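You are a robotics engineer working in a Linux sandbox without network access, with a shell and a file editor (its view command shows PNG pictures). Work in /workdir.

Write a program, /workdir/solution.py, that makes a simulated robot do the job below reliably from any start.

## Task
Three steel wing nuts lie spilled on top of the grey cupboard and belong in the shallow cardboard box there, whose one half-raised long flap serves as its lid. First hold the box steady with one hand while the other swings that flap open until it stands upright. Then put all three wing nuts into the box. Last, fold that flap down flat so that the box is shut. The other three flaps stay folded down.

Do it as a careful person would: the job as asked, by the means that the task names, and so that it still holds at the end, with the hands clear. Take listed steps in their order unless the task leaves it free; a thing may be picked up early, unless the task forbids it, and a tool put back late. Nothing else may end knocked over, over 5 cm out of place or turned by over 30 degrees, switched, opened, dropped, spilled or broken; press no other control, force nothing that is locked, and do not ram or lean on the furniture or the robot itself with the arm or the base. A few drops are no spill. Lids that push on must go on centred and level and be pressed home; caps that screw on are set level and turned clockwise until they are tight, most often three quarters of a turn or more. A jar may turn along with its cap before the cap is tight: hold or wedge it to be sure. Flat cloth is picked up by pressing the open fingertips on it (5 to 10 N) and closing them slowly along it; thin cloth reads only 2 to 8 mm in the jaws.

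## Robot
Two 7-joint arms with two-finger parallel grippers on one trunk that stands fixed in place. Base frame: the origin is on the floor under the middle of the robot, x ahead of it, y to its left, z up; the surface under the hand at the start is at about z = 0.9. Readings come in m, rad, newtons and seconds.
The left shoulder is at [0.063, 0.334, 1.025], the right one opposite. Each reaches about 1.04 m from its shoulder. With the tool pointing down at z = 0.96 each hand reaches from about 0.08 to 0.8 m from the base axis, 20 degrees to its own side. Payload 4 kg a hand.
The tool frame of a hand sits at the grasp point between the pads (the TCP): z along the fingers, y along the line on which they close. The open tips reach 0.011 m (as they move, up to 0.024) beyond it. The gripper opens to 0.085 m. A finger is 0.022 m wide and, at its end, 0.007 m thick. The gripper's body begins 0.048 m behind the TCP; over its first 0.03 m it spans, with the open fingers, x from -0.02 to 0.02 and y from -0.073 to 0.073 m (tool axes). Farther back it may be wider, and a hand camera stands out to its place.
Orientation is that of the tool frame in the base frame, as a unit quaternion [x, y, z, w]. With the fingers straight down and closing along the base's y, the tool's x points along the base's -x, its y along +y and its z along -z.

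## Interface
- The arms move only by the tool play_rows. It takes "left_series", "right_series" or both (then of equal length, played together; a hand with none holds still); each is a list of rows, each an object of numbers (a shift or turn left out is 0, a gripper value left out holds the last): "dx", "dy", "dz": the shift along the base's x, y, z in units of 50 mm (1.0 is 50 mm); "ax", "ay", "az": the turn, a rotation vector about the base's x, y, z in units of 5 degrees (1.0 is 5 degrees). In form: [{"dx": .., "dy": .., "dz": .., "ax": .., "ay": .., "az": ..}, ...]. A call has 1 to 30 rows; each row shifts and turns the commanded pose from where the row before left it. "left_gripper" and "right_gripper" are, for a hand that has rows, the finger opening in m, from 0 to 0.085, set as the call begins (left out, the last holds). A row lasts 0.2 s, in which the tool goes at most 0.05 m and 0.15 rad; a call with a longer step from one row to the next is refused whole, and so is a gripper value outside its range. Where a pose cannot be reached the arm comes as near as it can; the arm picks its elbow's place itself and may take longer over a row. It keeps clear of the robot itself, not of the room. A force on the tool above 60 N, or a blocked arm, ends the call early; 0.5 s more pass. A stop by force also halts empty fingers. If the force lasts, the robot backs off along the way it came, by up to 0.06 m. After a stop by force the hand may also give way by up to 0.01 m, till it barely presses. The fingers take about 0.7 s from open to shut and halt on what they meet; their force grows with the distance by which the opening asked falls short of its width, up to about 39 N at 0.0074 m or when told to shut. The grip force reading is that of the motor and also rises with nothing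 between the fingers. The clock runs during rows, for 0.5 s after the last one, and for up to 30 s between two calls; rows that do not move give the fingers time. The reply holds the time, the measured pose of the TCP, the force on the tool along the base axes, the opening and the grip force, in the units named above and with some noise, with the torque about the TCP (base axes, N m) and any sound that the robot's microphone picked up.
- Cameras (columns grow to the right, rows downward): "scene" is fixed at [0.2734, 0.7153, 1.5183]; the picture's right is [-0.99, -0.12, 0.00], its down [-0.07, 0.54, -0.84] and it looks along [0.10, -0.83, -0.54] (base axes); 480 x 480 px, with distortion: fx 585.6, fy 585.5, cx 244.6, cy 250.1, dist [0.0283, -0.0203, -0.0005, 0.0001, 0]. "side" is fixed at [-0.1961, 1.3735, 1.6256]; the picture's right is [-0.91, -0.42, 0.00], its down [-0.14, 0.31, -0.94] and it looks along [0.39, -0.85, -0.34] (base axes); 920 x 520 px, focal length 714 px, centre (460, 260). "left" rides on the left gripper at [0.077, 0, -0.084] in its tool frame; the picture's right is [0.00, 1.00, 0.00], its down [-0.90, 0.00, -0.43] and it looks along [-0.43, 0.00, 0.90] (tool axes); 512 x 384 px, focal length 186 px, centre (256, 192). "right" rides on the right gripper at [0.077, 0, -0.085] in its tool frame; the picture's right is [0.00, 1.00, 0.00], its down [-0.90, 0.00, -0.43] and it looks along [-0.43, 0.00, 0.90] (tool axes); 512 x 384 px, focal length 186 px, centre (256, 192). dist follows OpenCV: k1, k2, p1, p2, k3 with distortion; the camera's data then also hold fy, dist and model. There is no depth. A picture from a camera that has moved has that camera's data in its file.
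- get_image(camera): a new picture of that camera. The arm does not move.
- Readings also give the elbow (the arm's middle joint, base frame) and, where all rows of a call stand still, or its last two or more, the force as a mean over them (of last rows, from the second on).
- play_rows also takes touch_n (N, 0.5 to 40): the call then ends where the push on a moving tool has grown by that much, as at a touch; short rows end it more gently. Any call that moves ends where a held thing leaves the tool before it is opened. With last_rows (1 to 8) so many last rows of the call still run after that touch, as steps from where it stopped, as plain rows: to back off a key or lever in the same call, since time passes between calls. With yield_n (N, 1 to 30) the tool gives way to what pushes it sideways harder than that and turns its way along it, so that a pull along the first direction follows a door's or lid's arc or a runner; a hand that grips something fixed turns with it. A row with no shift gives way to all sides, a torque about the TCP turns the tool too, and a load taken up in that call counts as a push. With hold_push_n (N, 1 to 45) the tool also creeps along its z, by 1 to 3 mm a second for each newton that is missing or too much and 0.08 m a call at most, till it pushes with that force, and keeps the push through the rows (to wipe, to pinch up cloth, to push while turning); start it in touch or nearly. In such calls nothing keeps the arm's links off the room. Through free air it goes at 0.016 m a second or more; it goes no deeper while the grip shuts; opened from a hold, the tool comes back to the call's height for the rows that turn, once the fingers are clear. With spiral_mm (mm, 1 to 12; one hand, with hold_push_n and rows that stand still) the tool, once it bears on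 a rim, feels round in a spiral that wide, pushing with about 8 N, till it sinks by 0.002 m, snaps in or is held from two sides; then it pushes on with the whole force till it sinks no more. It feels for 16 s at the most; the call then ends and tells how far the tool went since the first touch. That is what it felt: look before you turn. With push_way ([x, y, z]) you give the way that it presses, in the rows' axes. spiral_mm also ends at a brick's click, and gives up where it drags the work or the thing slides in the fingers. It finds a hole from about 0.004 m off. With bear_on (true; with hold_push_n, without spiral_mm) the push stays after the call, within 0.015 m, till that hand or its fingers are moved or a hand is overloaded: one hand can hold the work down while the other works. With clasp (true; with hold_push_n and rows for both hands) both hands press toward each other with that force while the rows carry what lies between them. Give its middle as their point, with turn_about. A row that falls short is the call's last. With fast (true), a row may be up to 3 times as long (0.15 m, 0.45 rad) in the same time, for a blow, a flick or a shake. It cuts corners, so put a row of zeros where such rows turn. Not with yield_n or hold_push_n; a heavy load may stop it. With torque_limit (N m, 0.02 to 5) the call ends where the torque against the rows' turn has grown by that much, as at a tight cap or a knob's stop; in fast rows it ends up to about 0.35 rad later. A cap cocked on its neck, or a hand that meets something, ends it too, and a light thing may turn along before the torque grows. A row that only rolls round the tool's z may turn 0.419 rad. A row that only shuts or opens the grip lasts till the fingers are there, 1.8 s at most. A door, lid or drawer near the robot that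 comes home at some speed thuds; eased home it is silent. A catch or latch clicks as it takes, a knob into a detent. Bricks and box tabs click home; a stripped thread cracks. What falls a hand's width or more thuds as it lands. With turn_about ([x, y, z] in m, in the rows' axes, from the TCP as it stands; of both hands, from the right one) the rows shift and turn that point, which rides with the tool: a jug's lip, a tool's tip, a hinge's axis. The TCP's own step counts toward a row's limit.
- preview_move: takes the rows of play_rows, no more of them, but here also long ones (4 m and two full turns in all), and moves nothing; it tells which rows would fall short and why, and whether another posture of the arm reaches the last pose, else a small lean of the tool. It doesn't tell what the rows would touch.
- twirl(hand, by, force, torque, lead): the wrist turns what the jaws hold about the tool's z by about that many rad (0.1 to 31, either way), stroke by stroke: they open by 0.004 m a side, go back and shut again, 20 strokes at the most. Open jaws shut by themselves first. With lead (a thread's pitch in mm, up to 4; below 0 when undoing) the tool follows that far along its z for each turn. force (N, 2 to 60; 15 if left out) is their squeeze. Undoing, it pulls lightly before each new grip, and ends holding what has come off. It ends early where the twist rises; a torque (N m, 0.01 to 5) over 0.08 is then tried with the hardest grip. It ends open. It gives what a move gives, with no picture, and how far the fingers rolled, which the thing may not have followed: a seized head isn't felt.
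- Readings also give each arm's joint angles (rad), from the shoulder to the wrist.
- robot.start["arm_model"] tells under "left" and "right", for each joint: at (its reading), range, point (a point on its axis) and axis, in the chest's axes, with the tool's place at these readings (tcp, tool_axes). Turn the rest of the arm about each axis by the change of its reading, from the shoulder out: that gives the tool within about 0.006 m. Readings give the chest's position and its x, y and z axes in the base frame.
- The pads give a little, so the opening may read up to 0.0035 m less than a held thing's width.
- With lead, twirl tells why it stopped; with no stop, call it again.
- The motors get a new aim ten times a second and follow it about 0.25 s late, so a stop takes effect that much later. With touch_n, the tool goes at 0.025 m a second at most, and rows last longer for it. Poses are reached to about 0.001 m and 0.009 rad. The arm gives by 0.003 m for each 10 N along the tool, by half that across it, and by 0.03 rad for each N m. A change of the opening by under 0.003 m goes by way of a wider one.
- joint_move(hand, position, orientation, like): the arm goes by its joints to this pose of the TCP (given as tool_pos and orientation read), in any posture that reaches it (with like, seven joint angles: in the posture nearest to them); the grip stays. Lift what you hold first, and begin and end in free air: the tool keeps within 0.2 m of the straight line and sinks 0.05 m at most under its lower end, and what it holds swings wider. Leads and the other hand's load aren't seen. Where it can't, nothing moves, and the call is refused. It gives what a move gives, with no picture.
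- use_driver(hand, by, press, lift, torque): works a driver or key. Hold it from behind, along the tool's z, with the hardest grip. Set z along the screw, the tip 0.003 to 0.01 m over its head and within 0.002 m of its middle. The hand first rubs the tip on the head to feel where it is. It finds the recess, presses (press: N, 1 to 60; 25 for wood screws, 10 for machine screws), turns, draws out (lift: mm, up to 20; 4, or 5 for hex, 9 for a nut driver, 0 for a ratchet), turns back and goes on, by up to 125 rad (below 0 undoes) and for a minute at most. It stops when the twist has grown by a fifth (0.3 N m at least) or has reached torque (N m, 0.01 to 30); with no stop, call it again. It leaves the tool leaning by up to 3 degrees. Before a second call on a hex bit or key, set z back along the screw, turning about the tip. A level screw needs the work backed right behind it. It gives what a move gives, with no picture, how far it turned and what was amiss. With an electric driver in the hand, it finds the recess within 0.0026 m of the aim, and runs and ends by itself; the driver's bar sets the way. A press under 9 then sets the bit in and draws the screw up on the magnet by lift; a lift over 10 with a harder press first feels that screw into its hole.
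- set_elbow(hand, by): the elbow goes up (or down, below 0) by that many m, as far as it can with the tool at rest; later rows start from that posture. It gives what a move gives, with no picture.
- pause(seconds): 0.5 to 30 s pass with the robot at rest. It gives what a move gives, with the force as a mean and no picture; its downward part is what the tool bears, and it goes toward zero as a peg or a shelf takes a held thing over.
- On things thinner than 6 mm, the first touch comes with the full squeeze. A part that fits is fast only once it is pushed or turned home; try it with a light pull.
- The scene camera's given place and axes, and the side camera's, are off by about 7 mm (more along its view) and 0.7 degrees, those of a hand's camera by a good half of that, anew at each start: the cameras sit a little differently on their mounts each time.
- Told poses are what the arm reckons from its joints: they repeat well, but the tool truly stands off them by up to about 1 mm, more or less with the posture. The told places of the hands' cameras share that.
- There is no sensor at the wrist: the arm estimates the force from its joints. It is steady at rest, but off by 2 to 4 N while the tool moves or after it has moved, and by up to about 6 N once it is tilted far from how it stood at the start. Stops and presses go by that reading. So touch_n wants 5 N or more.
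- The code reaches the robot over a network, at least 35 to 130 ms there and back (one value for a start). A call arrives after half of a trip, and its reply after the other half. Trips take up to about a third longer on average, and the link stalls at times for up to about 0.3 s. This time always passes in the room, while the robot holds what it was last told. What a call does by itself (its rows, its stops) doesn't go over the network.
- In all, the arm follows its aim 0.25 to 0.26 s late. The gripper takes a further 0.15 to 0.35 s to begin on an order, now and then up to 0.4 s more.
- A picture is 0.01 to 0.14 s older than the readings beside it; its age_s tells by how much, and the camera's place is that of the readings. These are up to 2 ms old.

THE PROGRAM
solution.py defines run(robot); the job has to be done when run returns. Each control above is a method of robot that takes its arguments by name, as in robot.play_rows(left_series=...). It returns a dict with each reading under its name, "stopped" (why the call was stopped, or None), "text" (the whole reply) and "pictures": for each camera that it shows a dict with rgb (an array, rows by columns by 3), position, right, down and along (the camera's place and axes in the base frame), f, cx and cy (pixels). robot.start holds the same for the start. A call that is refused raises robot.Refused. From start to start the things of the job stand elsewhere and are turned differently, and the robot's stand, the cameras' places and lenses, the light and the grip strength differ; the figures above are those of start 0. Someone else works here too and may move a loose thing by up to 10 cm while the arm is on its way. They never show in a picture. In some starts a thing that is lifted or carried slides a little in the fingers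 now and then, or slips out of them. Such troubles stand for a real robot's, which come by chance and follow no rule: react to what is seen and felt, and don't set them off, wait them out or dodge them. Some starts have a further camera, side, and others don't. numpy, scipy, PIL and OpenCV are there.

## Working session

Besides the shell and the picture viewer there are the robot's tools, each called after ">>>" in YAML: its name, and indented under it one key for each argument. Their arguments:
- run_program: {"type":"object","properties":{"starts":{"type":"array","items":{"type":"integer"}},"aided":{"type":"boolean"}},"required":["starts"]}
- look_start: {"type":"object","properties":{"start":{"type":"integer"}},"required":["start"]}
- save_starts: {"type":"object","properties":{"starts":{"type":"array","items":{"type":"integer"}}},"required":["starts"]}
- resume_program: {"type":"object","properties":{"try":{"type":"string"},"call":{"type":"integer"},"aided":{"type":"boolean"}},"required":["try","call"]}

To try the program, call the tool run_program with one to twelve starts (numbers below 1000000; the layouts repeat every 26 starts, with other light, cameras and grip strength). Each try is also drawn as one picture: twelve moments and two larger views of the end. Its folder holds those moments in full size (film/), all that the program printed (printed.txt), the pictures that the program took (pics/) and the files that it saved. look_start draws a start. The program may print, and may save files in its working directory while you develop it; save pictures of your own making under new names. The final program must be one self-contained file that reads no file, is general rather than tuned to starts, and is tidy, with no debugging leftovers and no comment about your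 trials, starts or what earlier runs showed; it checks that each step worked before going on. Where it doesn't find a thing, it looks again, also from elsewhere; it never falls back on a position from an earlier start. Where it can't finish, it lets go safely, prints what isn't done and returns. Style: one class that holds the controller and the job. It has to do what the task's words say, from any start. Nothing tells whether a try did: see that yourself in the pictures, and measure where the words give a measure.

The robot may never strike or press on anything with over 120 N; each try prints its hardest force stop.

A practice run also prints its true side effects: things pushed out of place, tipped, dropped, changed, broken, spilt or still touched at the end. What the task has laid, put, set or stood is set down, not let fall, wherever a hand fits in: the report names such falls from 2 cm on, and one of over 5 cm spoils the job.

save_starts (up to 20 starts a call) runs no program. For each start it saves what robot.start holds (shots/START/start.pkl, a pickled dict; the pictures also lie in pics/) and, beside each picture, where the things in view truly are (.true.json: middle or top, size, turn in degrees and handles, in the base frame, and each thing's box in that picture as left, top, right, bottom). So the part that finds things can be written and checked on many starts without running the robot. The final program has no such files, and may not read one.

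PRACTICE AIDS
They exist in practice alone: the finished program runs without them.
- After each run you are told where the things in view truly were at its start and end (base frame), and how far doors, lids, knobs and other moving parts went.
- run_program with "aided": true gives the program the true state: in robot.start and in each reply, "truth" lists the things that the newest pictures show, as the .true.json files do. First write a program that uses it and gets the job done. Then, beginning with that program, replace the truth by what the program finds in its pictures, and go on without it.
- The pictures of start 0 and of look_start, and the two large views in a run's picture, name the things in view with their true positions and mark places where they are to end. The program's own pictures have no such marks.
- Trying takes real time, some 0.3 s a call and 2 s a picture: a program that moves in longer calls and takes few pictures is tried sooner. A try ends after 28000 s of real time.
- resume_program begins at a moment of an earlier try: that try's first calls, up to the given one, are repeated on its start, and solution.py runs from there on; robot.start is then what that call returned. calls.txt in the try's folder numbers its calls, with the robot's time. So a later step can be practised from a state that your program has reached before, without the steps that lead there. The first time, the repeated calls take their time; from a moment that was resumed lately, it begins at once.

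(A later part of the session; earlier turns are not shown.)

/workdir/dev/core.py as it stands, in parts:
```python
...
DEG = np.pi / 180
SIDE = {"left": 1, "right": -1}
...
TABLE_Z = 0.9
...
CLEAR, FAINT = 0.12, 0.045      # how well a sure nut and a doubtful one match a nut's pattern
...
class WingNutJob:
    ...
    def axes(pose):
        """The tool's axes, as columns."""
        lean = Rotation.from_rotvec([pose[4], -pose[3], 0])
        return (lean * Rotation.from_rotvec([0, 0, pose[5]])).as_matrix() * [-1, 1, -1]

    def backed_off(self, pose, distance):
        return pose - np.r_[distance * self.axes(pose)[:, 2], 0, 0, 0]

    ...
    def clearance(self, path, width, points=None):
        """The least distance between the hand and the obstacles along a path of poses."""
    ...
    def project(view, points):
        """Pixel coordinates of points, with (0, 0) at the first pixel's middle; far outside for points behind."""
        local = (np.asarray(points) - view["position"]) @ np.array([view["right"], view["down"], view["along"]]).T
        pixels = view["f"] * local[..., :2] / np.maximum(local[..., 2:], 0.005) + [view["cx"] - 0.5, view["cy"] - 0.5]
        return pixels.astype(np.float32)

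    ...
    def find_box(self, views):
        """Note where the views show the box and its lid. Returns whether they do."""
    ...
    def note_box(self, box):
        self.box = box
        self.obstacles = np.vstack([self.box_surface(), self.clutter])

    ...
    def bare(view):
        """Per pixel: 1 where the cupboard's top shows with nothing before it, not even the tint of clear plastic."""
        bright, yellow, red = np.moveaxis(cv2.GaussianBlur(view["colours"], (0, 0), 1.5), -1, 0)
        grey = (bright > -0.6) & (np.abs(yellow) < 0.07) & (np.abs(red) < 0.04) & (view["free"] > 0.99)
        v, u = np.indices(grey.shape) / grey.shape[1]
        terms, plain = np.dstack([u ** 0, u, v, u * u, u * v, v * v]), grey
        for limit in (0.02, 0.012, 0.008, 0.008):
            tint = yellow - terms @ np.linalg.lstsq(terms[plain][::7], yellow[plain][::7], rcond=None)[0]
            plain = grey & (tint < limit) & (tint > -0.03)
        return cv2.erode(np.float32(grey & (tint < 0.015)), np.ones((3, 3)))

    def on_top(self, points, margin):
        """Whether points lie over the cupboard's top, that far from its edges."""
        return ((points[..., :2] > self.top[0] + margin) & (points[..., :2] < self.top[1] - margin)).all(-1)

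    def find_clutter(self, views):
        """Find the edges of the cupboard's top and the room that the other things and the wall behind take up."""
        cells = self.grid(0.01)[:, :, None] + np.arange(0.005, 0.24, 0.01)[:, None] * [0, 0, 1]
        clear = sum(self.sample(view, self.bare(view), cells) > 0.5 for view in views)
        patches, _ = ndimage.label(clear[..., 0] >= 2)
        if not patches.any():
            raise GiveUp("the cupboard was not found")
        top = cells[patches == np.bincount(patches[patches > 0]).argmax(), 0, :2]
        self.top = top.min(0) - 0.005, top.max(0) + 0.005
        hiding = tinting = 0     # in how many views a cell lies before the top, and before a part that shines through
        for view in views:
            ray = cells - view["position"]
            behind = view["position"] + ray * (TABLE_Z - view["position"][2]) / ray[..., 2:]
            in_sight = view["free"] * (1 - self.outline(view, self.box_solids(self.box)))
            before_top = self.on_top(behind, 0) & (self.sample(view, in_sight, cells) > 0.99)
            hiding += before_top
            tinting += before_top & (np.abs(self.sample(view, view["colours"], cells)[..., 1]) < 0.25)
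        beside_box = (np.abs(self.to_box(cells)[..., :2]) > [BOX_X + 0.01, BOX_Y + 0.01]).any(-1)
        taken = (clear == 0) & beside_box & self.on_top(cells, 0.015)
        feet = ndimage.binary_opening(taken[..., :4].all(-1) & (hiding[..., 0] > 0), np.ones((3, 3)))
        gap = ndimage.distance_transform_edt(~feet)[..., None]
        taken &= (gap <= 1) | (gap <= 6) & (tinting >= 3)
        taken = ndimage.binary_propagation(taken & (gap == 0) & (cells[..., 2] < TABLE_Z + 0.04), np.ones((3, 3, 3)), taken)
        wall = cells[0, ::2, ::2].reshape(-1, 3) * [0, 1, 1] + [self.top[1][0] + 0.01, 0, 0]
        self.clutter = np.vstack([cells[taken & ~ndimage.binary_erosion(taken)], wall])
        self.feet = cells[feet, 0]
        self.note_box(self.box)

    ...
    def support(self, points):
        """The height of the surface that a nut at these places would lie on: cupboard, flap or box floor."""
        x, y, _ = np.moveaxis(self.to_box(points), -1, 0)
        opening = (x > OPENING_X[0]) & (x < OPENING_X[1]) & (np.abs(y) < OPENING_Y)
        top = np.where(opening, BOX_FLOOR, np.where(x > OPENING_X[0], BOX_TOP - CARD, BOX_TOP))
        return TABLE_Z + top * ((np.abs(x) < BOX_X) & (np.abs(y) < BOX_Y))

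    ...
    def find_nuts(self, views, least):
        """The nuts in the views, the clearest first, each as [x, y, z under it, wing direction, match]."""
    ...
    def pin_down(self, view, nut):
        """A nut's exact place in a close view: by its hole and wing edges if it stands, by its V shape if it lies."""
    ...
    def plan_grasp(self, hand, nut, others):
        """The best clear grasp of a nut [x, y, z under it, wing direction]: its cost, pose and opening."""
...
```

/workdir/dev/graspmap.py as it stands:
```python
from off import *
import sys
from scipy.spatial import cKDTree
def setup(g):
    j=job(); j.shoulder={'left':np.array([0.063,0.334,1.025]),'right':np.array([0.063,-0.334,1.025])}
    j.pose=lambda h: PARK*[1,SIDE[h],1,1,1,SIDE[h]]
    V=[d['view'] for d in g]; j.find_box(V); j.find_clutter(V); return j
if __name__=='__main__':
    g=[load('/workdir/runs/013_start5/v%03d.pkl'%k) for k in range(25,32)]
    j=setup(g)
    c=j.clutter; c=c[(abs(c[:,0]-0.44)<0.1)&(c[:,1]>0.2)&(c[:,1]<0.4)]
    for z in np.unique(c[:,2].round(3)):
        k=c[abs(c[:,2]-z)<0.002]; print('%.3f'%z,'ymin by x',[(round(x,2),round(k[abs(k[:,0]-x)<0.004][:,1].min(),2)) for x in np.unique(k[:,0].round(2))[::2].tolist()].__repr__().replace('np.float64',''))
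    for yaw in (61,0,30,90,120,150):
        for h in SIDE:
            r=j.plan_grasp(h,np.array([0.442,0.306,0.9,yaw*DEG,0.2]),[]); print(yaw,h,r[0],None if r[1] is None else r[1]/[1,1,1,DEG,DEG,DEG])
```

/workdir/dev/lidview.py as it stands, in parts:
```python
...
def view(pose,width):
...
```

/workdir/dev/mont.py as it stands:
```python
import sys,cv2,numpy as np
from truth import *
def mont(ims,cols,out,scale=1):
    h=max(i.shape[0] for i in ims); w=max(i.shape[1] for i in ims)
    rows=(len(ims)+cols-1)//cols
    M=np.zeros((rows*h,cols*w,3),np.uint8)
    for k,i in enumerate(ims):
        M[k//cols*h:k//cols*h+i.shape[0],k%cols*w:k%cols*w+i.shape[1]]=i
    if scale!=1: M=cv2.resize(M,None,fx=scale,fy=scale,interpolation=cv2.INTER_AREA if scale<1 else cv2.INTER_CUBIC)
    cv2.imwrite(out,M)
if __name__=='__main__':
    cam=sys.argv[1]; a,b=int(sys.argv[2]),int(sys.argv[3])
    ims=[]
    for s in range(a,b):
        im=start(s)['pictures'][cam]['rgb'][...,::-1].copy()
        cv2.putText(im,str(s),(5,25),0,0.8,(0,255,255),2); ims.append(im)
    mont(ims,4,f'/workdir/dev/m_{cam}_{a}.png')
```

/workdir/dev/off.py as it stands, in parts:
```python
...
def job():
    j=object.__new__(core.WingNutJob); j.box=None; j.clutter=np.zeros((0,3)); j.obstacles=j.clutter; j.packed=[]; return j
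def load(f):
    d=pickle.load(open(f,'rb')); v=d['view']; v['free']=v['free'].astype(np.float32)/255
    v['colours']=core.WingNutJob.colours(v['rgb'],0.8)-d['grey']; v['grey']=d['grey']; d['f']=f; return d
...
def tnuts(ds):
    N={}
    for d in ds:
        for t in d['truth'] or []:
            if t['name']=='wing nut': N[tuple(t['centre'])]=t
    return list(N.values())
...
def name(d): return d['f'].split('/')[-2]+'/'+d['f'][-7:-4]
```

```bash
cd /workdir/runs; grep -n "look 2[0-4]" 014_start19/log.txt; awk '/look 21 /{p=1} /look 24 /{p=0} p' 014_start19/log.txt | sed 's/ J \[.*\] E/ E/' | cut -c1-220; cd ../dev; cat > pinview.py <<'E'
from off import *
import sys
def prep(run,k):
    """job state as at look k"""
    fs=sorted(glob.glob('/workdir/runs/%s/v*.pkl'%run)); ds=[pickle.load(open(f,'rb'))['by'] for f in fs]
    last=max(i for i in range(k) if ds[i]=='survey')
    g=[load(f) for f in fs[last-6:last+1]]
    j=job(); V=[d['view'] for d in g]; j.find_box(V); j.find_clutter(V); return j,load(fs[k-1]),g
if __name__=='__main__':
    ims=[]
    for run,k in (('014_start17',18),('014_start17',22)):
        j,d,g=prep(run,k); v=d['view']; print(d['by'])
        N=j.find_nuts([v],FAINT); T=tnuts([d]); P=d['poses'][v['hand']]
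        t=min(T,key=lambda t:np.linalg.norm(np.array(t['centre'][:2])-P[:2])); n=min(N,key=lambda n:np.linalg.norm(n[:2]-t['centre'][:2]))
        r=j.pin_down(v,n); print(t['centre'],t['yaw'],n,r/[1,1,1,DEG,1])
        p=j.project(v,np.array([t['centre']]))[0].astype(int)
        ims.append(cv2.resize(v['rgb'][p[1]-40:p[1]+40,p[0]-40:p[0]+40],(384,384),interpolation=cv2.INTER_CUBIC))
        im=v['rgb'].copy()
        for q in j.project(v,j.clutter): 
            if 0<q[0]<512 and 0<q[1]<384: im[int(q[1]),int(q[0])]=(255,0,0)
        ims.append(im)
    cv2.imwrite('/tmp/a.png',cv2.convertScaleAbs(np.vstack([np.hstack(ims[:2]),np.hstack(ims[2:])])[...,::-1],alpha=1.3))
    c=j.clutter; c=c[(abs(c[:,0]-0.43)<0.1)&(c[:,1]>0.15)&(c[:,1]<0.3)]
    for z in np.unique(c[:,2].round(3)): print('%.3f %.2f'%(z,c[abs(c[:,2]-z)<0.002][:,1].min()),end='; ')
E
python3 pinview.py
```

```text
87:  85.6 look 20 right
98:  92.6 look 21 left
110: 102.6 look 22 left
118: 112.5 look 23 left
129: 121.8 look 24 right
  92.6 look 21 left
  92.6 nuts [ 0.359  0.156  0.9   45.     0.224] [  0.368  -0.005   0.9   -82.5     0.194] +3 0.4s
  92.6 true ([0.567, 0.023, 0.918], -175.0, 0) ([0.358, 0.152, 0.91], -125.0, 0) ([0.372, -0.008, 0.91], -73.0, 0)
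  92.6 pinned [ 0.357  0.152  0.9   54.     0.224]
  92.6 grasp left [ 0.357  0.152  0.9   54.     0.224] 4.0 [ 0.354  0.149  0.927  9.326  7.552 39.   ] w0.036 room 0.019 0.0s
  94.6   play left 5 0.035835123713895786 None [ 0.348  0.145  0.963  9.502  7.884 39.129] w 0.0359 F [1.7, 0.6, 0.4] E1.44 
  96.7   play left 9 None 8 [ 0.354  0.149  0.927  9.295  7.447 39.129] w 0.0359 F [1.0, 1.3, 1.1] E1.43 
  98.7   play left 6 0 None [ 0.354  0.149  0.927  9.403  7.485 39.129] w 0.0125 F [0.8, 1.6, 1.1] E1.43 
  99.9   play left 4 None None [ 0.349  0.146  0.952  9.136  7.224 38.727] w 0.0029 F [1.5, 1.2, -1.3] E1.43 
  99.9 PICKED True 0.0029
  99.9 drop left 0.0029 -0.8 [ 0.03  -0.024  0.032] [0.    0.    4.806] room 0.012 0.0s
 102.6   play left 11 None None [ 0.492 -0.045  1.025  0.12  -0.109  5.158] w 0.0029 F [0.9, 0.1, 2.5] E1.33 
 102.6 look 22 left
 102.6 box 1 [ 0.54  -0.016  4.622  0.26 ] match 0.98 true ([0.54, -0.017], 5.0, [-0.0]) 0.0s
 104.7   play left 8 None None [ 0.571 -0.037  0.964  0.229  0.009  4.471] w 0.0029 F [0.9, 1.6, 2.0] E1.28 
 107.6   play left 12 None 6 [ 0.572 -0.037  0.935 -0.344 -0.014  4.7  ] w 0.0029 F [1.4, -0.8, 5.5] E1.27 
 109.6   play left 6 0.0169 None [ 0.571 -0.037  0.932 -0.344 -0.014  4.7  ] w 0.0172 F [1.5, 1.0, 3.5] E1.27 
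 111.2   play left 6 None None [ 0.57  -0.038  1.026  0.11   0.119  4.7  ] w 0.0169 F [1.0, 1.3, 0.5] E1.28 
 111.2 PLACED True
 112.5   play left 5 None None [ 0.588 -0.002  1.05  11.68   1.049 16.993] w 0.0169 F [1.6, 0.3, -1.2] E1.34 
 112.5 look 23 left
 112.5 nuts [0.562 0.024 0.908 0.    0.283] +0 0.4s
 112.5 true ([0.563, 0.022, 0.918], -175.0, 0) ([0.541, -0.04, 0.918], -176.0, 0) ([0.372, -0.008, 0.91], -73.0, 0)
 112.5 grasp left [  0.368  -0.003   0.9   -90.      0.155] 10.5 [ 0.368 -0.003  0.924  0.     0.     0.   ] w0.064 room 0.025 0.0s
 112.5 drop left 0.012 -1.2 [ 0.03  -0.024  0.032] [0.    0.    4.806] room 0.012 0.0s
 112.5 grasp right [  0.368  -0.003   0.9   -90.      0.155] 10.6 [ 0.368 -0.003  0.924  0.     0.     0.   ] w0.064 room 0.025 0.0s
 112.5 drop right 0.012 -1.5 [ 0.03  -0.036  0.032] [0.    0.    4.806] room 0.012 0.0s
 116.1   play left 13 None None [ 0.279  0.329  1.2    0.287 -0.15  35.022] w 0.0169 F [1.2, -0.7, 1.2] E1.43 
 118.2 parked [-0.1 -0.2 -0.   1.5 -0.   1.8  2.6] [-0.3 -0.2 -0.2  1.5 -0.   1.8  2.6]
 118.2 grasp right [  0.368  -0.003   0.9   -90.      0.155] 10.6 [ 0.368 -0.003  0.924  0.     0.     0.   ] w0.064 room 0.025 0.1s
 121.8   play right 12 0.064 None [ 0.367 -0.004  0.985  0.115 -0.344 -0.   ] w 0.064 F [-1.1, 1.0, -0.1] E1.40 
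pick
[0.413, -0.301, 0.91] -126.0 [ 0.427 -0.302  0.9    0.131  0.086] [  0.415  -0.313   0.9   174.      0.086]
pick
[0.531, 0.076, 0.91] 34.0 [0.533 0.087 0.9   0.131 0.17 ] [  0.53    0.077   0.9   138.      0.17 ]
0.905 0.24; 0.915 0.23; 0.925 0.23; 0.935 0.23; 0.945 0.23; 0.955 0.23; 0.965 0.23; 0.975 0.23; 0.985 0.23; 0.995 0.23; 1.005 0.22; 1.015 0.22; 1.025 0.22; 1.035 0.23; 1.045 0.23; 1.055 0.23; 1.065 0.22; 1.075 0.24; 1.085 0.24; 1.095 0.24; 1.105 0.25; 1.115 0.25; 1.125 0.27; 1.135 0.27; 
```

View /tmp/a.png

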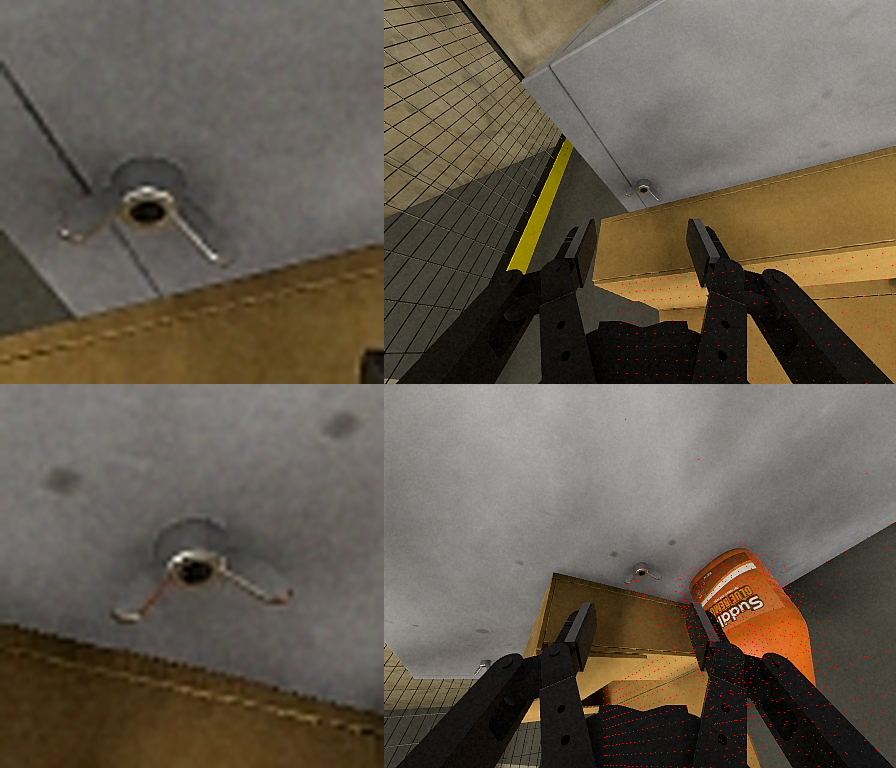

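```bash
cd /workdir/dev; cat > pinset.py <<'E'
from off import *
out=[]
for run in sorted(glob.glob('/workdir/runs/0*')):
    if int(run.split('/')[-1][:3])<9: continue
    for f in sorted(glob.glob(run+'/v*.pkl')):
        d=pickle.load(open(f,'rb'))
        if d['by']!='pick' or not d['truth']: continue
        d=load(f); v=d['view']; P=d['poses'][v['hand']]; j=job(); j.box=d['box']
        tip=P[:3]+0.08*j.axes(P)[:,2]
        T=[t for t in tnuts([d]) if np.linalg.norm(np.array(t['centre'])-tip)<0.035]
        if not T: continue
        t=T[0]; c=np.array(t['centre']); ray=v['position']-c
        out.append(dict(name=name(d),view={k:v[k] for k in v},box=d['box'],t=t,slant=np.degrees(np.arctan2(np.hypot(*ray[:2]),ray[2]))))
for o in out: o['view']['colours']=o['view']['colours'].astype(np.float16); o['view']['free']=o['view']['free'].astype(np.float16)
pickle.dump(out,open('/tmp/pinset.pkl','wb')); print(len(out))
E
python3 pinset.py; cat > pineval.py <<'E'
from off import *
S=pickle.load(open('/tmp/pinset.pkl','rb'))
for o in S: o['view']['colours']=o['view']['colours'].astype(np.float32); o['view']['free']=o['view']['free'].astype(np.float32)
def ev(fn,show=True):
    rng=np.random.default_rng(1); R=[]
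    for o in S:
        j=job(); j.box=o['box']; t=o['t']; c=np.array(t['centre'])
        n=np.r_[c[:2]+rng.uniform(-.006,.006,2),j.support(c),0,0.2]
        r=fn(j,o['view'],n); e=np.linalg.norm(r[:2]-c[:2])*1000; a=abs((r[3]/DEG-t['yaw']+90)%180-90)
        R.append((o['slant'],t['tilt'],e,a))
        if show and (e>4.5 or a>18): print(o['name'],'slant %d tilt %d z %.3f err %.1f mm %d deg'%(o['slant'],t['tilt'],c[2],e,a))
    R=np.array(R)
    for lo,hi in ((0,30),(30,42),(42,90)):
        for st in (True,False):
            k=R[(R[:,0]>=lo)&(R[:,0]<hi)&((R[:,1]<20)==st)]
            if len(k): print(lo,hi,'stand' if st else 'lie',len(k),'bad',((k[:,2]>4.5)|(k[:,3]>18)).sum(),'med %.1f mm %.0f deg'%(np.median(k[:,2]),np.median(k[:,3])))
if __name__=='__main__': ev(core.WingNutJob.pin_down)
E
python3 pineval.py
```

```text
175
010_start15/039 slant 36 tilt 0 z 0.910 err 5.9 mm 44 deg
011_start22/032 slant 36 tilt 114 z 0.905 err 8.2 mm 1 deg
011_start4/050 slant 50 tilt 114 z 0.905 err 7.6 mm 51 deg
012_start4/034 slant 38 tilt 114 z 0.905 err 8.9 mm 15 deg
012_start7/050 slant 25 tilt 114 z 0.905 err 9.4 mm 30 deg
013_start8/057 slant 36 tilt 90 z 0.906 err 8.7 mm 11 deg
014_start17/018 slant 48 tilt 0 z 0.910 err 12.6 mm 60 deg
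014_start17/022 slant 49 tilt 0 z 0.910 err 1.0 mm 76 deg
014_start18/038 slant 48 tilt 0 z 0.910 err 7.3 mm 34 deg
0 30 stand 96 bad 0 med 1.2 mm 1 deg
0 30 lie 29 bad 1 med 2.0 mm 1 deg
30 42 stand 33 bad 1 med 1.1 mm 1 deg
30 42 lie 8 bad 3 med 2.8 mm 3 deg
42 90 stand 7 bad 3 med 1.3 mm 17 deg
42 90 lie 2 bad 1 med 5.3 mm 28 deg
```

```bash
cd /workdir/dev; python3 - <<'E'
from pinview import *
j,d,g=prep('014_start17',22); ims=[]
for d in g:
    v=d['view']; p=j.project(v,np.array([[0.43,0.24,0.98]]))[0].astype(int)
    if not(20<p[0]<492 and 20<p[1]<364): continue
    x0=int(np.clip(p[0]-80,0,352));y0=int(np.clip(p[1]-80,0,224)); sl=np.s_[y0:y0+160,x0:x0+160]
    im=cv2.convertScaleAbs(v['rgb'],alpha=1.4); b=np.dstack([np.uint8(j.bare(v)*255)]*3)
    y=cv2.GaussianBlur(v['colours'],(0,0),1.5)[...,1]; y=np.dstack([np.uint8(np.clip(y*2000+128,0,255))]*3)
    for q in j.project(v,np.array([[0.43,0.193,z] for z in (0.95,0.98,1.01,1.03)])).astype(int): cv2.circle(b,tuple(q.tolist()),1,(255,0,0),-1)
    ims.append(cv2.resize(np.vstack([im[sl],y[sl],b[sl]]),None,fx=1.8,fy=1.8))
cv2.imwrite('/tmp/b.png',np.hstack(ims)[...,::-1])
E
```

```text
(no output)
```

View /tmp/b.png

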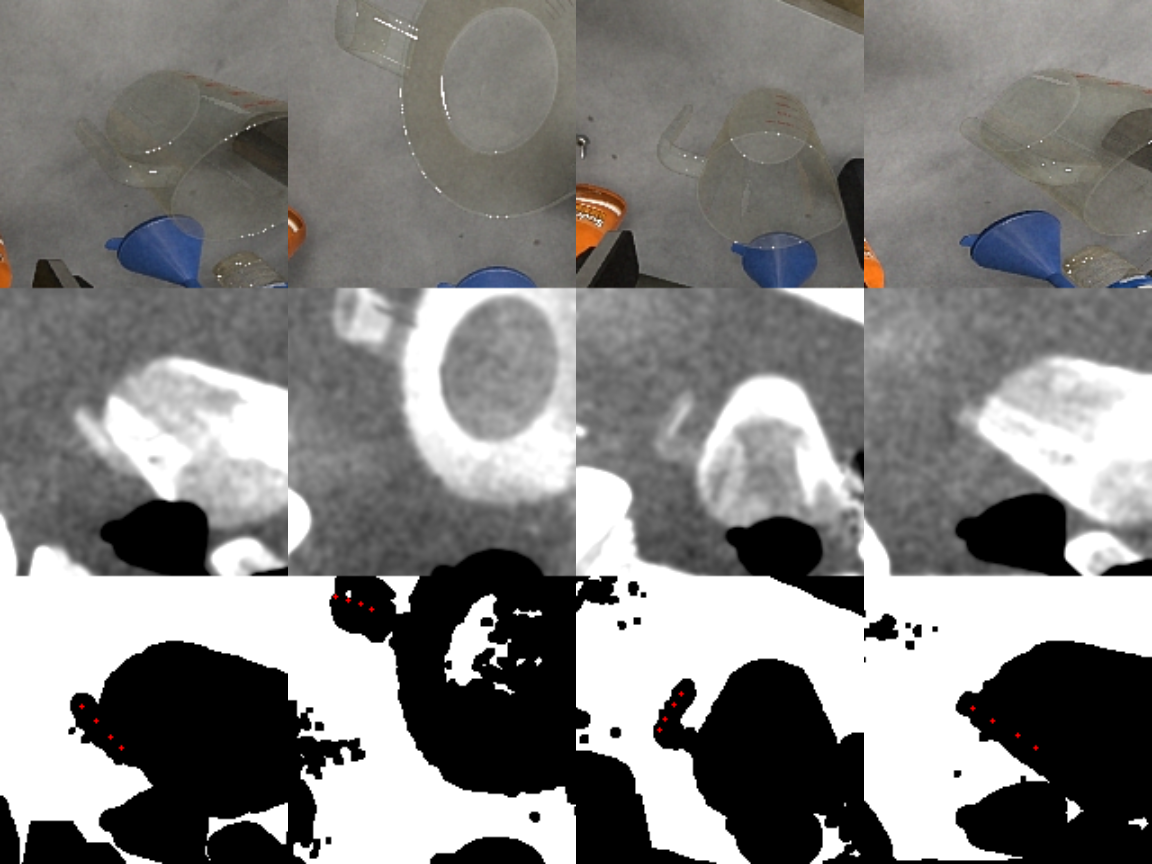

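```bash
cd /workdir/dev; cat > cl2.py <<'E'
from off import *
from scipy import ndimage
from scipy.spatial import cKDTree
import os
def surveys():
    for run in sorted(glob.glob('/workdir/runs/01[034]*')):
        fs=sorted(glob.glob(run+'/v*.pkl')); by=[pickle.load(open(f,'rb'))['by'] for f in fs]
        i=0;n=0
        while i<len(fs) and n<3:
            if by[i]=='survey':
                yield [load(f) for f in fs[i:i+7]]; i+=7; n+=1
            else: i+=1
def things(g):
    T={}
    for d in g:
        for t in d['truth'] or []:
            if 'centre' in t and t['name'] in('measuring jug','glue remover spray','funnel','gear oil bottle'): T[t['name']]=np.array(t['centre'])
    return T
R=[]
for g in surveys():
    j=job(); V=[d['view'] for d in g]; j.box=g[-1]['box']; j.find_box(V); t=time.time(); j.find_clutter(V); t=time.time()-t; T=things(g)
    c=j.clutter[j.clutter[:,0]<j.top[1][0]]; tree=cKDTree(c); J=T['measuring jug']
    h=tree.query([[J[0],J[1]-0.082,z] for z in (0.96,0.99,1.025)])[0].max()
    rim=tree.query([[J[0]+0.06*np.cos(a),J[1]+0.06*np.sin(a),1.04] for a in np.radians([180,225,270,315])])[0].max()
    C=np.array([p[:2] for p in T.values()]+[J[:2]-[0,0.03]]); k=c[c[:,1]<J[1]]
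    far=(cKDTree(C).query(k[:,:2])[0]>0.095)&(k[:,0]<T['glue remover spray'][0])
    R.append((h,rim,far.sum(),len(c),t))
    if h>0.012 or far.sum()>20: print(name(g[0]),'handle %.3f rim %.3f far %d'%(h,rim,far.sum()),k[far].mean(0) if far.any() else '')
R=np.array(R); print(len(R),'handle missed',(R[:,0]>0.012).sum(),'mean',R.mean(0))
E
time python3 cl2.py
```

```text
013_start3/009 handle 0.012 rim 0.022 far 0 
013_start6/001 handle 0.038 rim 0.018 far 0 
013_start6/011 handle 0.038 rim 0.017 far 0 
014_start17/001 handle 0.037 rim 0.012 far 13 [0.538 0.062 0.923]
014_start17/011 handle 0.037 rim 0.016 far 19 [0.535 0.062 0.925]
014_start19/001 handle 0.022 rim 0.022 far 0 
014_start19/011 handle 0.013 rim 0.037 far 2 [0.505 0.21  0.945]
014_start5/009 handle 0.012 rim 0.033 far 1 [0.54  0.2   1.025]
014_start6/001 handle 0.038 rim 0.018 far 0 
014_start6/011 handle 0.038 rim 0.016 far 0 
014_start6/025 handle 0.038 rim 0.016 far 2 [0.54 0.07 0.91]
51 handle missed 11 mean [   0.012    0.016    2.059 5014.157    0.347]
real	0m37.641s
user	0m48.912s
sys	0m0.553s
```

```bash
cd /workdir/dev; cp core.py /tmp/core_keep.py
echo "--- erode 7"; sed -i 's/return cv2.erode(np.float32(grey \& (tint < 0.015)), np.ones((3, 3)))/return cv2.erode(np.float32(grey \& (tint < 0.015)), np.ones((7, 7)))/' core.py; python3 cl2.py
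cp /tmp/core_keep.py core.py
echo "--- bridging"; python3 - <<'E'
s=open('core.py').read()
a="        taken = ndimage.binary_propagation(taken & (gap == 0) & (cells[..., 2] < TABLE_Z + 0.04), np.ones((3, 3, 3)), taken)\n"
b="        around, low = np.ones((3, 3, 3)), (gap == 0) & (cells[..., 2] < TABLE_Z + 0.04)\n        taken &= ndimage.binary_propagation(taken & low, around, ndimage.binary_dilation(taken, around))\n"
assert a in s; open('core.py','w').write(s.replace(a,b))
E
python3 cl2.py; cp core.py /tmp/core_bridge.py; cp /tmp/core_keep.py core.py
```

```text
--- erode 7
010_start0/001 handle 0.011 rim 0.012 far 46 [0.528 0.155 0.942]
010_start0/009 handle 0.005 rim 0.023 far 29 [0.528 0.149 0.949]
010_start0/019 handle 0.005 rim 0.012 far 24 [0.53  0.158 0.918]
010_start13/015 handle 0.010 rim 0.013 far 21 [0.608 0.127 0.96 ]
013_start12/001 handle 0.010 rim 0.013 far 35 [0.555 0.159 0.946]
013_start12/011 handle 0.011 rim 0.008 far 25 [0.558 0.157 0.943]
013_start8/011 handle 0.010 rim 0.010 far 44 [0.582 0.164 0.954]
013_start8/026 handle 0.010 rim 0.013 far 41 [0.577 0.154 0.943]
014_start17/001 handle 0.009 rim 0.012 far 110 [0.529 0.058 0.972]
014_start17/011 handle 0.006 rim 0.009 far 50 [0.527 0.064 0.931]
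014_start17/025 handle 0.006 rim 0.009 far 187 [0.522 0.058 0.99 ]
014_start18/017 handle 0.010 rim 0.012 far 110 [0.518 0.128 0.98 ]
014_start19/011 handle 0.012 rim 0.032 far 13 [0.513 0.302 0.946]
014_start6/011 handle 0.023 rim 0.010 far 2 [0.54 0.07 0.91]
51 handle missed 2 mean [   0.009    0.014   20.49  5705.314    0.334]
--- bridging
013_start12/001 handle 0.007 rim 0.008 far 22 [0.565 0.153 0.951]
013_start3/009 handle 0.012 rim 0.022 far 1 [0.5   0.18  0.965]
013_start6/001 handle 0.038 rim 0.018 far 3 [0.54  0.077 0.945]
013_start6/011 handle 0.038 rim 0.017 far 1 [0.54  0.07  0.965]
014_start17/001 handle 0.037 rim 0.012 far 13 [0.538 0.062 0.923]
014_start17/011 handle 0.037 rim 0.016 far 19 [0.535 0.062 0.925]
014_start19/001 handle 0.022 rim 0.022 far 2 [0.51 0.21 0.94]
014_start19/011 handle 0.013 rim 0.037 far 2 [0.505 0.21  0.945]
014_start5/009 handle 0.012 rim 0.033 far 2 [0.545 0.185 0.975]
014_start6/001 handle 0.038 rim 0.018 far 3 [0.54  0.077 0.945]
014_start6/011 handle 0.038 rim 0.016 far 1 [0.54  0.07  0.965]
014_start6/025 handle 0.038 rim 0.016 far 6 [0.54  0.075 0.937]
51 handle missed 11 mean [   0.012    0.016    4.059 5039.294    0.334]
```

```bash
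cd /workdir/dev; 
echo "--- erode 5"; sed -i 's/(tint < 0.015)), np.ones((3, 3)))/(tint < 0.015)), np.ones((5, 5)))/' core.py; python3 cl2.py; cp /tmp/core_keep.py core.py
echo "--- thin streaks"; python3 - <<'E'
s=open('core.py').read()
a="        return cv2.erode(np.float32(grey & (tint < 0.015)), np.ones((3, 3)))\n"
b="""        streaks = cv2.morphologyEx(np.float32(np.where(grey, tint, 0)), cv2.MORPH_TOPHAT, np.ones((15, 15)))
        streaks = cv2.dilate(np.float32((streaks > 0.022) & (tint > 0.015) & (red < 0.012)), np.ones((7, 7)))
        return cv2.erode(np.float32(grey & (tint < 0.015)), np.ones((3, 3))) * (1 - streaks)
"""
assert a in s; open('core.py','w').write(s.replace(a,b))
E
python3 cl2.py; cp core.py /tmp/core_streak.py; cp /tmp/core_keep.py core.py
```

```text
--- erode 5
010_start0/001 handle 0.005 rim 0.013 far 24 [0.533 0.154 0.931]
013_start12/001 handle 0.010 rim 0.008 far 25 [0.562 0.154 0.941]
013_start6/011 handle 0.034 rim 0.016 far 1 [0.54  0.07  0.915]
014_start17/001 handle 0.009 rim 0.012 far 69 [0.531 0.058 0.962]
014_start17/011 handle 0.009 rim 0.009 far 29 [0.531 0.064 0.925]
014_start17/025 handle 0.006 rim 0.014 far 83 [0.529 0.058 0.961]
014_start19/001 handle 0.012 rim 0.022 far 11 [0.507 0.278 0.96 ]
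014_start19/011 handle 0.013 rim 0.032 far 8 [0.514 0.27  0.944]
014_start6/001 handle 0.038 rim 0.018 far 5 [0.54  0.076 0.937]
014_start6/011 handle 0.034 rim 0.010 far 2 [0.54 0.07 0.91]
014_start6/025 handle 0.014 rim 0.010 far 8 [0.54  0.076 0.933]
51 handle missed 6 mean [   0.01     0.014    8.353 5398.392    0.336]
--- thin streaks
013_start3/009 handle 0.012 rim 0.022 far 0 
013_start6/001 handle 0.038 rim 0.018 far 0 
013_start6/011 handle 0.038 rim 0.017 far 0 
014_start17/011 handle 0.037 rim 0.009 far 23 [0.533 0.064 0.926]
014_start19/001 handle 0.012 rim 0.022 far 3 [0.5   0.217 0.972]
014_start19/011 handle 0.013 rim 0.037 far 3 [0.503 0.21  0.942]
014_start6/001 handle 0.038 rim 0.018 far 0 
014_start6/011 handle 0.038 rim 0.013 far 0 
014_start6/025 handle 0.030 rim 0.016 far 2 [0.54 0.07 0.91]
51 handle missed 9 mean [   0.011    0.015    2.706 5220.157    0.332]
```

```bash
cd /workdir/dev; python3 - <<'E'
from graspmap import *
for ks in (range(1,8),range(11,18),range(25,32)):
    g=[load('/workdir/runs/014_start17/v%03d.pkl'%k) for k in ks]
    j=setup(g); j.note_box(np.r_[j.box[:3],0])
    J=np.array([0.43,0.275])
    H=np.array([[J[0]+dx,J[1]-r,z] for dx in(-.008,.008) for r in (0.06,0.07,0.08,0.088) for z in np.arange(0.95,1.04,0.01)]+[[J[0]+0.06*np.cos(a),J[1]+0.06*np.sin(a),z] for a in np.arange(0,6.3,0.15) for z in (1.0,1.02,1.045)])
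    for extra in (0,1):
        if extra: j.clutter=np.vstack([j.clutter,H]); j.note_box(j.box)
        for h in SIDE:
            c,p,o=j.plan_grasp(h,np.array([0.531,0.076,0.9,34*DEG,0.2]),[])
            print(ks,extra,h,'%.1f'%c,None if p is None else (p/[1,1,1,DEG,DEG,DEG],o,'room %.3f'%j.clearance([p,j.backed_off(p,.11)],o),'jug %.3f'%j.clearance([p,j.backed_off(p,.11)],o,H)))
E
```

```text
range(1, 8) 0 left inf None
range(1, 8) 0 right inf None
range(1, 8) 1 left inf None
range(1, 8) 1 right inf None
range(11, 18) 0 left 42.8 (array([  0.524,   0.083,   0.929,  26.763, -25.372, 124.   ]), np.float64(0.064), 'room 0.003', 'jug 0.000')
range(11, 18) 0 right 45.7 (array([   0.524,    0.083,    0.929,   26.763,  -25.372, -236.   ]), np.float64(0.064), 'room 0.003', 'jug 0.000')
range(11, 18) 1 left inf None
range(11, 18) 1 right inf None
range(25, 32) 0 left inf None
range(25, 32) 0 right inf None
range(25, 32) 1 left inf None
range(25, 32) 1 right inf None
```

```bash
cd /workdir/dev; diff core.py /tmp/core_keep.py && echo core unchanged; python3 - <<'E'
from graspmap import *
g=[load('/workdir/runs/014_start17/v%03d.pkl'%k) for k in range(1,8)]
j=setup(g); ims=[]
print([t for t in g[2]['truth'] if t['name']=='glue remover spray'])
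for d in g:
    v=d['view']; p=j.project(v,np.array([[0.53,0.12,0.92]]))[0].astype(int)
    if not(40<p[0]<472 and 40<p[1]<344) or v['free'][p[1],p[0]]<.5: continue
    x0=int(np.clip(p[0]-80,0,352));y0=int(np.clip(p[1]-80,0,224)); sl=np.s_[y0:y0+160,x0:x0+160]
    im=cv2.convertScaleAbs(v['rgb'],alpha=1.4); b=np.dstack([np.uint8(j.bare(v)*255)]*3)
    C=cv2.GaussianBlur(v['colours'],(0,0),1.5); f=lambda y:np.dstack([np.uint8(np.clip(y+128,0,255))]*3)
    ims.append(cv2.resize(np.vstack([im[sl],f(C[...,1]*1500)[sl],f(C[...,2]*3000)[sl],b[sl]]),None,fx=1.5,fy=1.5))
c=j.clutter; H=np.zeros((110,50)); 
for p in c:
    i,k=int((p[1]+0.05)/0.01+.5),int((p[0]-0.3)/0.01+.5)
    if 0<=i<110 and 0<=k<50: H[i,k]=max(H[i,k],p[2]-0.9)
print('     '+' '.join('%2d'%(30+k) for k in range(14,38)))
for i in range(7,30): print('%.2f '%(i*0.01-0.05)+' '.join('%2d'%(H[i,k]*100+.5) if H[i,k] else ' .' for k in range(14,38)))
cv2.imwrite('/tmp/b.png',np.hstack(ims)[...,::-1])
E
```

```text
core unchanged
[{'name': 'glue remover spray', 'centre': [0.62, 0.115, 1.012], 'size': [0.099, 0.052, 0.225], 'yaw': -90.0, 'tilt': 0, 'foot_top_z': [0.9, 1.125]}]
     44 45 46 47 48 49 50 51 52 53 54 55 56 57 58 59 60 61 62 63 64 65 66 67
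0.02  .  .  .  .  .  .  .  .  .  .  .  .  .  .  .  .  .  .  .  .  .  .  .  .
0.03  .  .  .  .  .  .  .  .  .  .  .  .  .  .  .  .  .  .  .  .  .  .  .  .
0.04  .  .  .  .  .  .  .  .  .  .  .  .  .  .  .  .  .  .  .  .  .  .  .  .
0.05  .  .  .  .  .  .  .  .  .  .  2  2  2  2  2  2 24 24 24 24 24 24 24  .
0.06  .  .  .  .  .  .  .  .  .  .  6  7  5  1  2 24 24 24 24 24 24 24 24 24
0.07  .  .  .  .  .  .  .  .  .  2  1  5  5  4 24 24 24 24 24 24 24 24 24 24
0.08  .  .  .  .  .  .  .  .  .  2  2  3  6  5 24 24 24 24 24 24 24 24 24 24
0.09  .  .  .  .  .  .  .  .  .  3  3  2  1  4 24 24 24 24 24 24 24 24 24 24
0.10  .  .  .  .  .  .  .  .  .  .  .  .  .  5 24 24 24 24 24 24 24 24 24 24
0.11  .  .  .  .  .  .  .  .  .  .  .  .  .  . 24 24 24 24 24 24 24 24 24 24
0.12  .  .  .  .  .  .  .  .  .  .  .  .  .  . 24 24 24 24 24 24 24 24 24 24
0.13  .  .  .  .  .  .  .  .  .  .  .  .  .  . 24 24 24 24 24 24 24 24 24 24
0.14  .  .  .  .  .  .  .  .  .  .  .  .  .  .  . 24 24 24 24 24 24 24 24 24
0.15  .  .  .  .  .  .  .  .  .  .  .  .  .  .  . 24 24 24 24 24 24 24 24 24
0.16  .  .  .  .  .  .  .  .  .  .  .  .  .  .  .  . 24 24 24 24 24 24 24  .
0.17  .  .  .  .  .  .  .  .  .  .  .  .  .  .  .  .  .  .  .  .  .  .  .  .
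0.18  .  .  .  .  .  .  .  .  .  .  .  .  .  .  .  .  .  .  .  .  .  .  .  .
0.19  .  .  .  .  .  .  .  .  .  .  .  .  .  .  .  .  .  .  .  .  .  .  .  .
0.20  .  .  .  .  .  .  .  .  .  .  .  .  .  .  .  .  .  .  .  .  .  .  .  .
0.21 12  .  .  .  .  .  .  .  .  .  .  .  .  .  .  .  .  .  .  .  .  .  .  .
0.22 13  9  .  .  .  .  .  .  .  .  .  .  .  .  .  .  .  .  .  .  .  .  .  .
0.23 13 13 12  .  .  .  .  .  .  .  .  .  .  .  .  .  .  .  .  .  .  .  .  .
0.24 15 15 14 13  .  .  .  .  .  .  .  .  .  .  .  .  .  .  .  .  .  .  .  .
```

View /tmp/b.png

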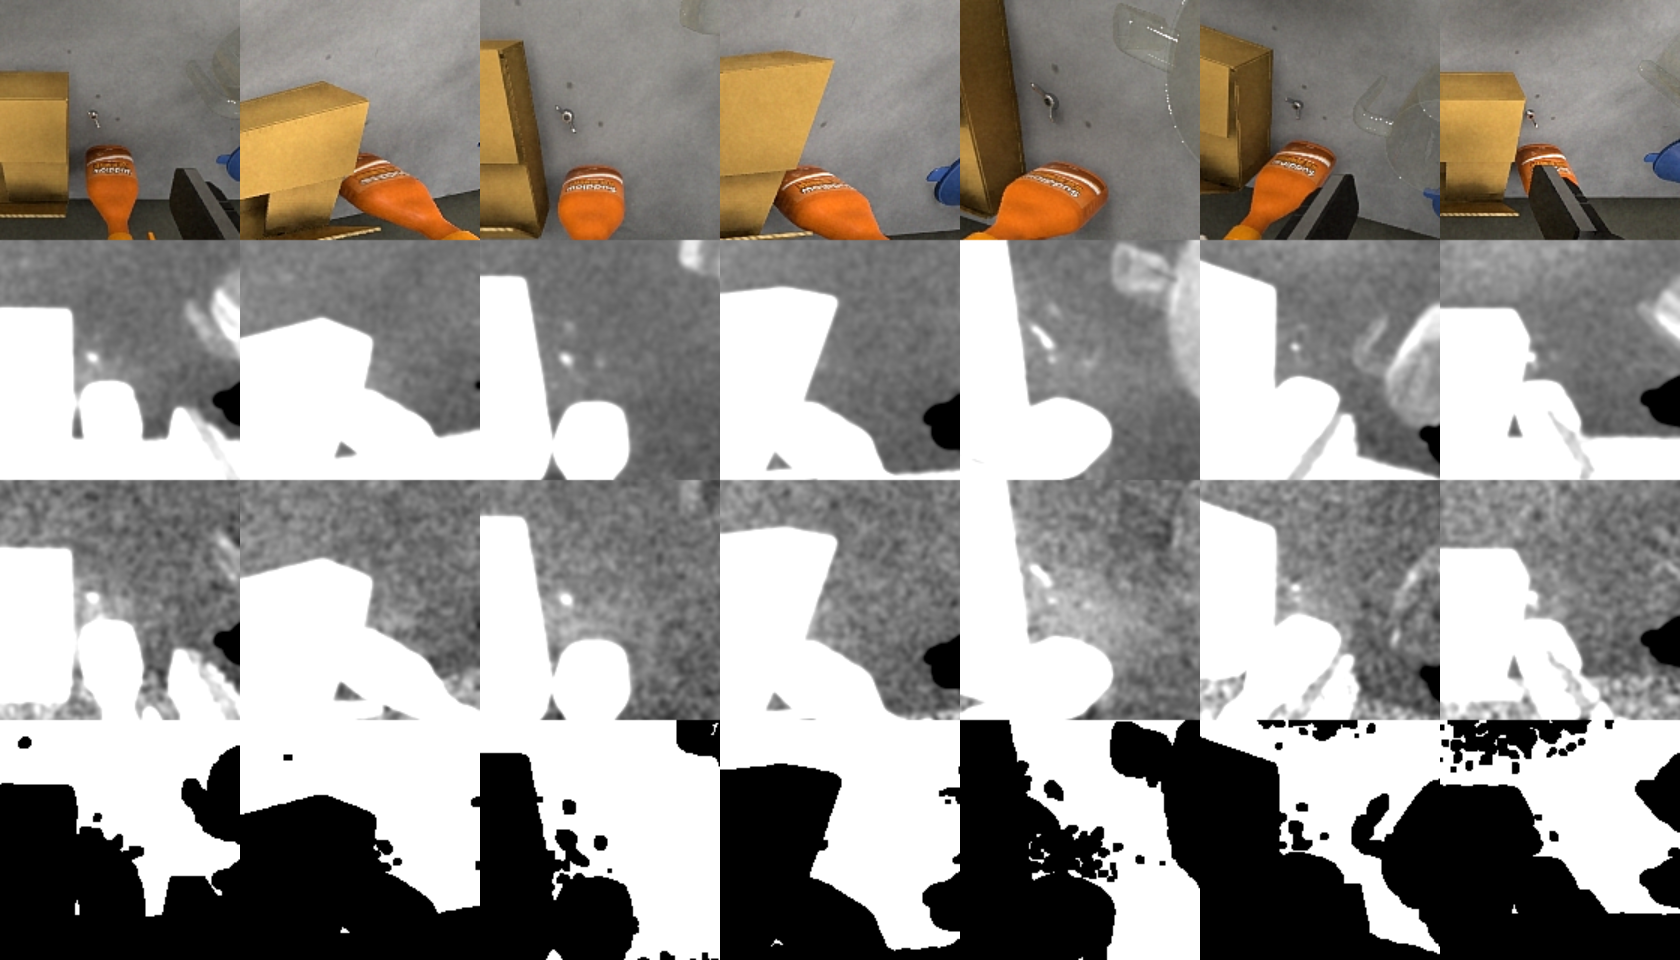

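```bash
cd /workdir/dev; python3 - <<'E'
s=open('core.py').read()
old=s[s.index("        bright, yellow, red = np.moveaxis(cv2.GaussianBlur(view[\"colours\"], (0, 0), 1.5), -1, 0)"):s.index("    def on_top(")]
new='''        bright, yellow, red = np.moveaxis(cv2.GaussianBlur(view["colours"], (0, 0), 1.5), -1, 0)
        grey = (bright > -0.6) & (np.abs(yellow) < 0.08) & (red > -0.04) & (red < 0.08) & (view["free"] > 0.99)
        yellow = yellow - 0.5 * np.maximum(red, 0)      # less the glow of coloured things on the top
        v, u = np.indices(grey.shape) / grey.shape[1]
        terms, plain = np.dstack([u ** 0, u, v, u * u, u * v, v * v]), grey
        for limit in (0.02, 0.012, 0.008, 0.008):
            tint = yellow - terms @ np.linalg.lstsq(terms[plain][::7], yellow[plain][::7], rcond=None)[0]
            plain = grey & (tint < limit) & (tint > -0.03)
        plastic = (tint > 0.015) & ndimage.binary_erosion(grey, iterations=3)
        return np.float32(grey & (tint < 0.03) & ~ndimage.binary_dilation(plastic, np.ones((7, 7))))

'''
open('core.py','w').write(s.replace(old,new))
E
python3 cl2.py; cat > g17.py <<'E'
from graspmap import *
for ks in (range(1,8),range(11,18),range(25,32)):
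    g=[load('/workdir/runs/014_start17/v%03d.pkl'%k) for k in ks]
    j=setup(g); j.note_box(np.r_[j.box[:3],0])
    J=np.array([0.43,0.275 if ks[0]<20 else 0.286])
    H=np.array([[J[0]+dx,J[1]-r,z] for dx in(-.008,.008) for r in (0.06,0.07,0.08,0.088) for z in np.arange(0.95,1.04,0.01)]+[[J[0]+0.06*np.cos(a),J[1]+0.06*np.sin(a),z] for a in np.arange(0,6.3,0.15) for z in (1.0,1.02,1.045)])
    for h in SIDE:
        c,p,o=j.plan_grasp(h,np.array([0.531,0.076,0.9,34*DEG,0.2]),[])
        print(ks,h,'%.1f'%c,None if p is None else (p/[1,1,1,DEG,DEG,DEG],o,'room %.3f'%j.clearance([p,j.backed_off(p,.11)],o),'jug %.3f'%j.clearance([p,j.backed_off(p,.11)],o,H)))
    if ks[0]==1:
        c=j.clutter; H=np.zeros((110,50))
        for p in c:
            i,k=int((p[1]+0.05)/0.01+.5),int((p[0]-0.3)/0.01+.5)
            if 0<=i<110 and 0<=k<50: H[i,k]=max(H[i,k],p[2]-0.9)
        print('     '+' '.join('%2d'%(30+k) for k in range(10,38)))
        for i in range(9,30): print('%.2f '%(i*0.01-0.05)+' '.join('%2d'%(H[i,k]*100+.5) if H[i,k] else ' .' for k in range(10,38)))
E
python3 g17.py
```

```text
013_start6/011 handle 0.032 rim 0.010 far 0 
014_start19/011 handle 0.012 rim 0.032 far 0 
014_start6/011 handle 0.023 rim 0.010 far 0 
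51 handle missed 3 mean [   0.009    0.013    0.255 4912.431    0.366]
range(1, 8) left 50.2 (array([  0.524,   0.081,   0.933,  23.825, -16.259, 112.   ]), np.float64(0.06316960882788461), 'room 0.003', 'jug 0.014')
range(1, 8) right 53.8 (array([   0.524,    0.081,    0.933,   23.825,  -16.259, -248.   ]), np.float64(0.06316960882788461), 'room 0.003', 'jug 0.014')
     40 41 42 43 44 45 46 47 48 49 50 51 52 53 54 55 56 57 58 59 60 61 62 63 64 65 66 67
0.04  .  .  .  .  .  .  .  .  .  .  .  .  .  .  .  .  .  .  .  .  .  .  .  .  .  .  .  .
0.05  .  .  .  .  .  .  .  .  .  .  .  .  .  .  .  .  .  .  .  .  .  . 24 24 24 24  .  .
0.06  .  .  .  .  .  .  .  .  .  .  .  .  .  .  .  .  .  .  .  . 24 24 24 24 24 24 24  .
0.07  .  .  .  .  .  .  .  .  .  .  .  .  .  .  .  .  .  .  . 24 24 24 24 24 24 24 24  .
0.08  .  .  .  .  .  .  .  .  .  .  .  .  .  .  .  .  .  5 24 24 24 24 24 24 24 24 24 24
0.09  .  .  .  .  .  .  .  .  .  .  .  .  .  .  .  .  .  3 24 24 24 24 24 24 24 24 24 24
0.10  .  .  .  .  .  .  .  .  .  .  .  .  .  .  .  .  .  . 24 24 24 24 24 24 24 24 24 24
0.11  .  .  .  .  .  .  .  .  .  .  .  .  .  .  .  .  .  . 24 24 24 24 24 24 24 24 24 24
0.12  .  .  .  .  .  .  .  .  .  .  .  .  .  .  .  .  .  . 24 24 24 24 24 24 24 24 24 24
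0.13  .  .  .  .  .  .  .  .  .  .  .  .  .  .  .  .  .  .  . 24 24 24 24 24 24 24 24 24
0.14  .  .  .  .  .  .  .  .  .  .  .  .  .  .  .  .  .  .  . 24 24 24 24 24 24 24 24 24
0.15  .  .  .  .  .  .  .  .  .  .  .  .  .  .  .  .  .  .  .  . 24 24 24 24 24 24 24 24
0.16  .  .  .  .  .  .  .  .  .  .  .  .  .  .  .  .  .  .  .  .  . 24 24 24 24 24 24 24
0.17  .  .  .  .  .  .  .  .  .  .  .  .  .  .  .  .  .  .  .  .  .  .  .  .  .  .  .  .
0.18  .  .  . 10 10  .  .  .  .  .  .  .  .  .  .  .  .  .  .  .  .  .  .  .  .  .  .  .
0.19 13  . 12 12 12  .  .  .  .  .  .  .  .  .  .  .  .  .  .  .  .  .  .  .  .  .  .  .
0.20 17 16 15 14 13  .  .  .  .  .  .  .  .  .  .  .  .  .  .  .  .  .  .  .  .  .  .  .
0.21 18 17 16 15 13  .  .  .  .  .  .  .  .  .  .  .  .  .  .  .  .  .  .  .  .  .  .  .
0.22 19 16 16 15 13 10  9  .  .  .  .  .  .  .  .  .  .  .  .  .  .  .  .  .  .  .  .  .
0.23 18 13 17 15 14 13 12  9  .  .  .  .  .  .  .  .  .  .  .  .  .  .  .  .  .  .  .  .
0.24 21 17 19 13 17 16 15 13  7  .  .  .  .  .  .  .  .  .  .  .  .  .  .  .  .  .  .  .
range(11, 18) left 31.6 (array([ 0.526,  0.078,  0.928, 14.381, -7.014, 64.   ]), np.float64(0.045), 'room 0.005', 'jug 0.045')
range(11, 18) right 33.0 (array([   0.526,    0.078,    0.928,   14.381,   -7.014, -116.   ]), np.float64(0.045), 'room 0.005', 'jug 0.039')
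range(25, 32) left 31.6 (array([ 0.526,  0.078,  0.928, 14.381, -7.014, 64.   ]), np.float64(0.045), 'room 0.005', 'jug 0.050')
range(25, 32) right 33.0 (array([   0.526,    0.078,    0.928,   14.381,   -7.014, -116.   ]), np.float64(0.045), 'room 0.005', 'jug 0.048')
```

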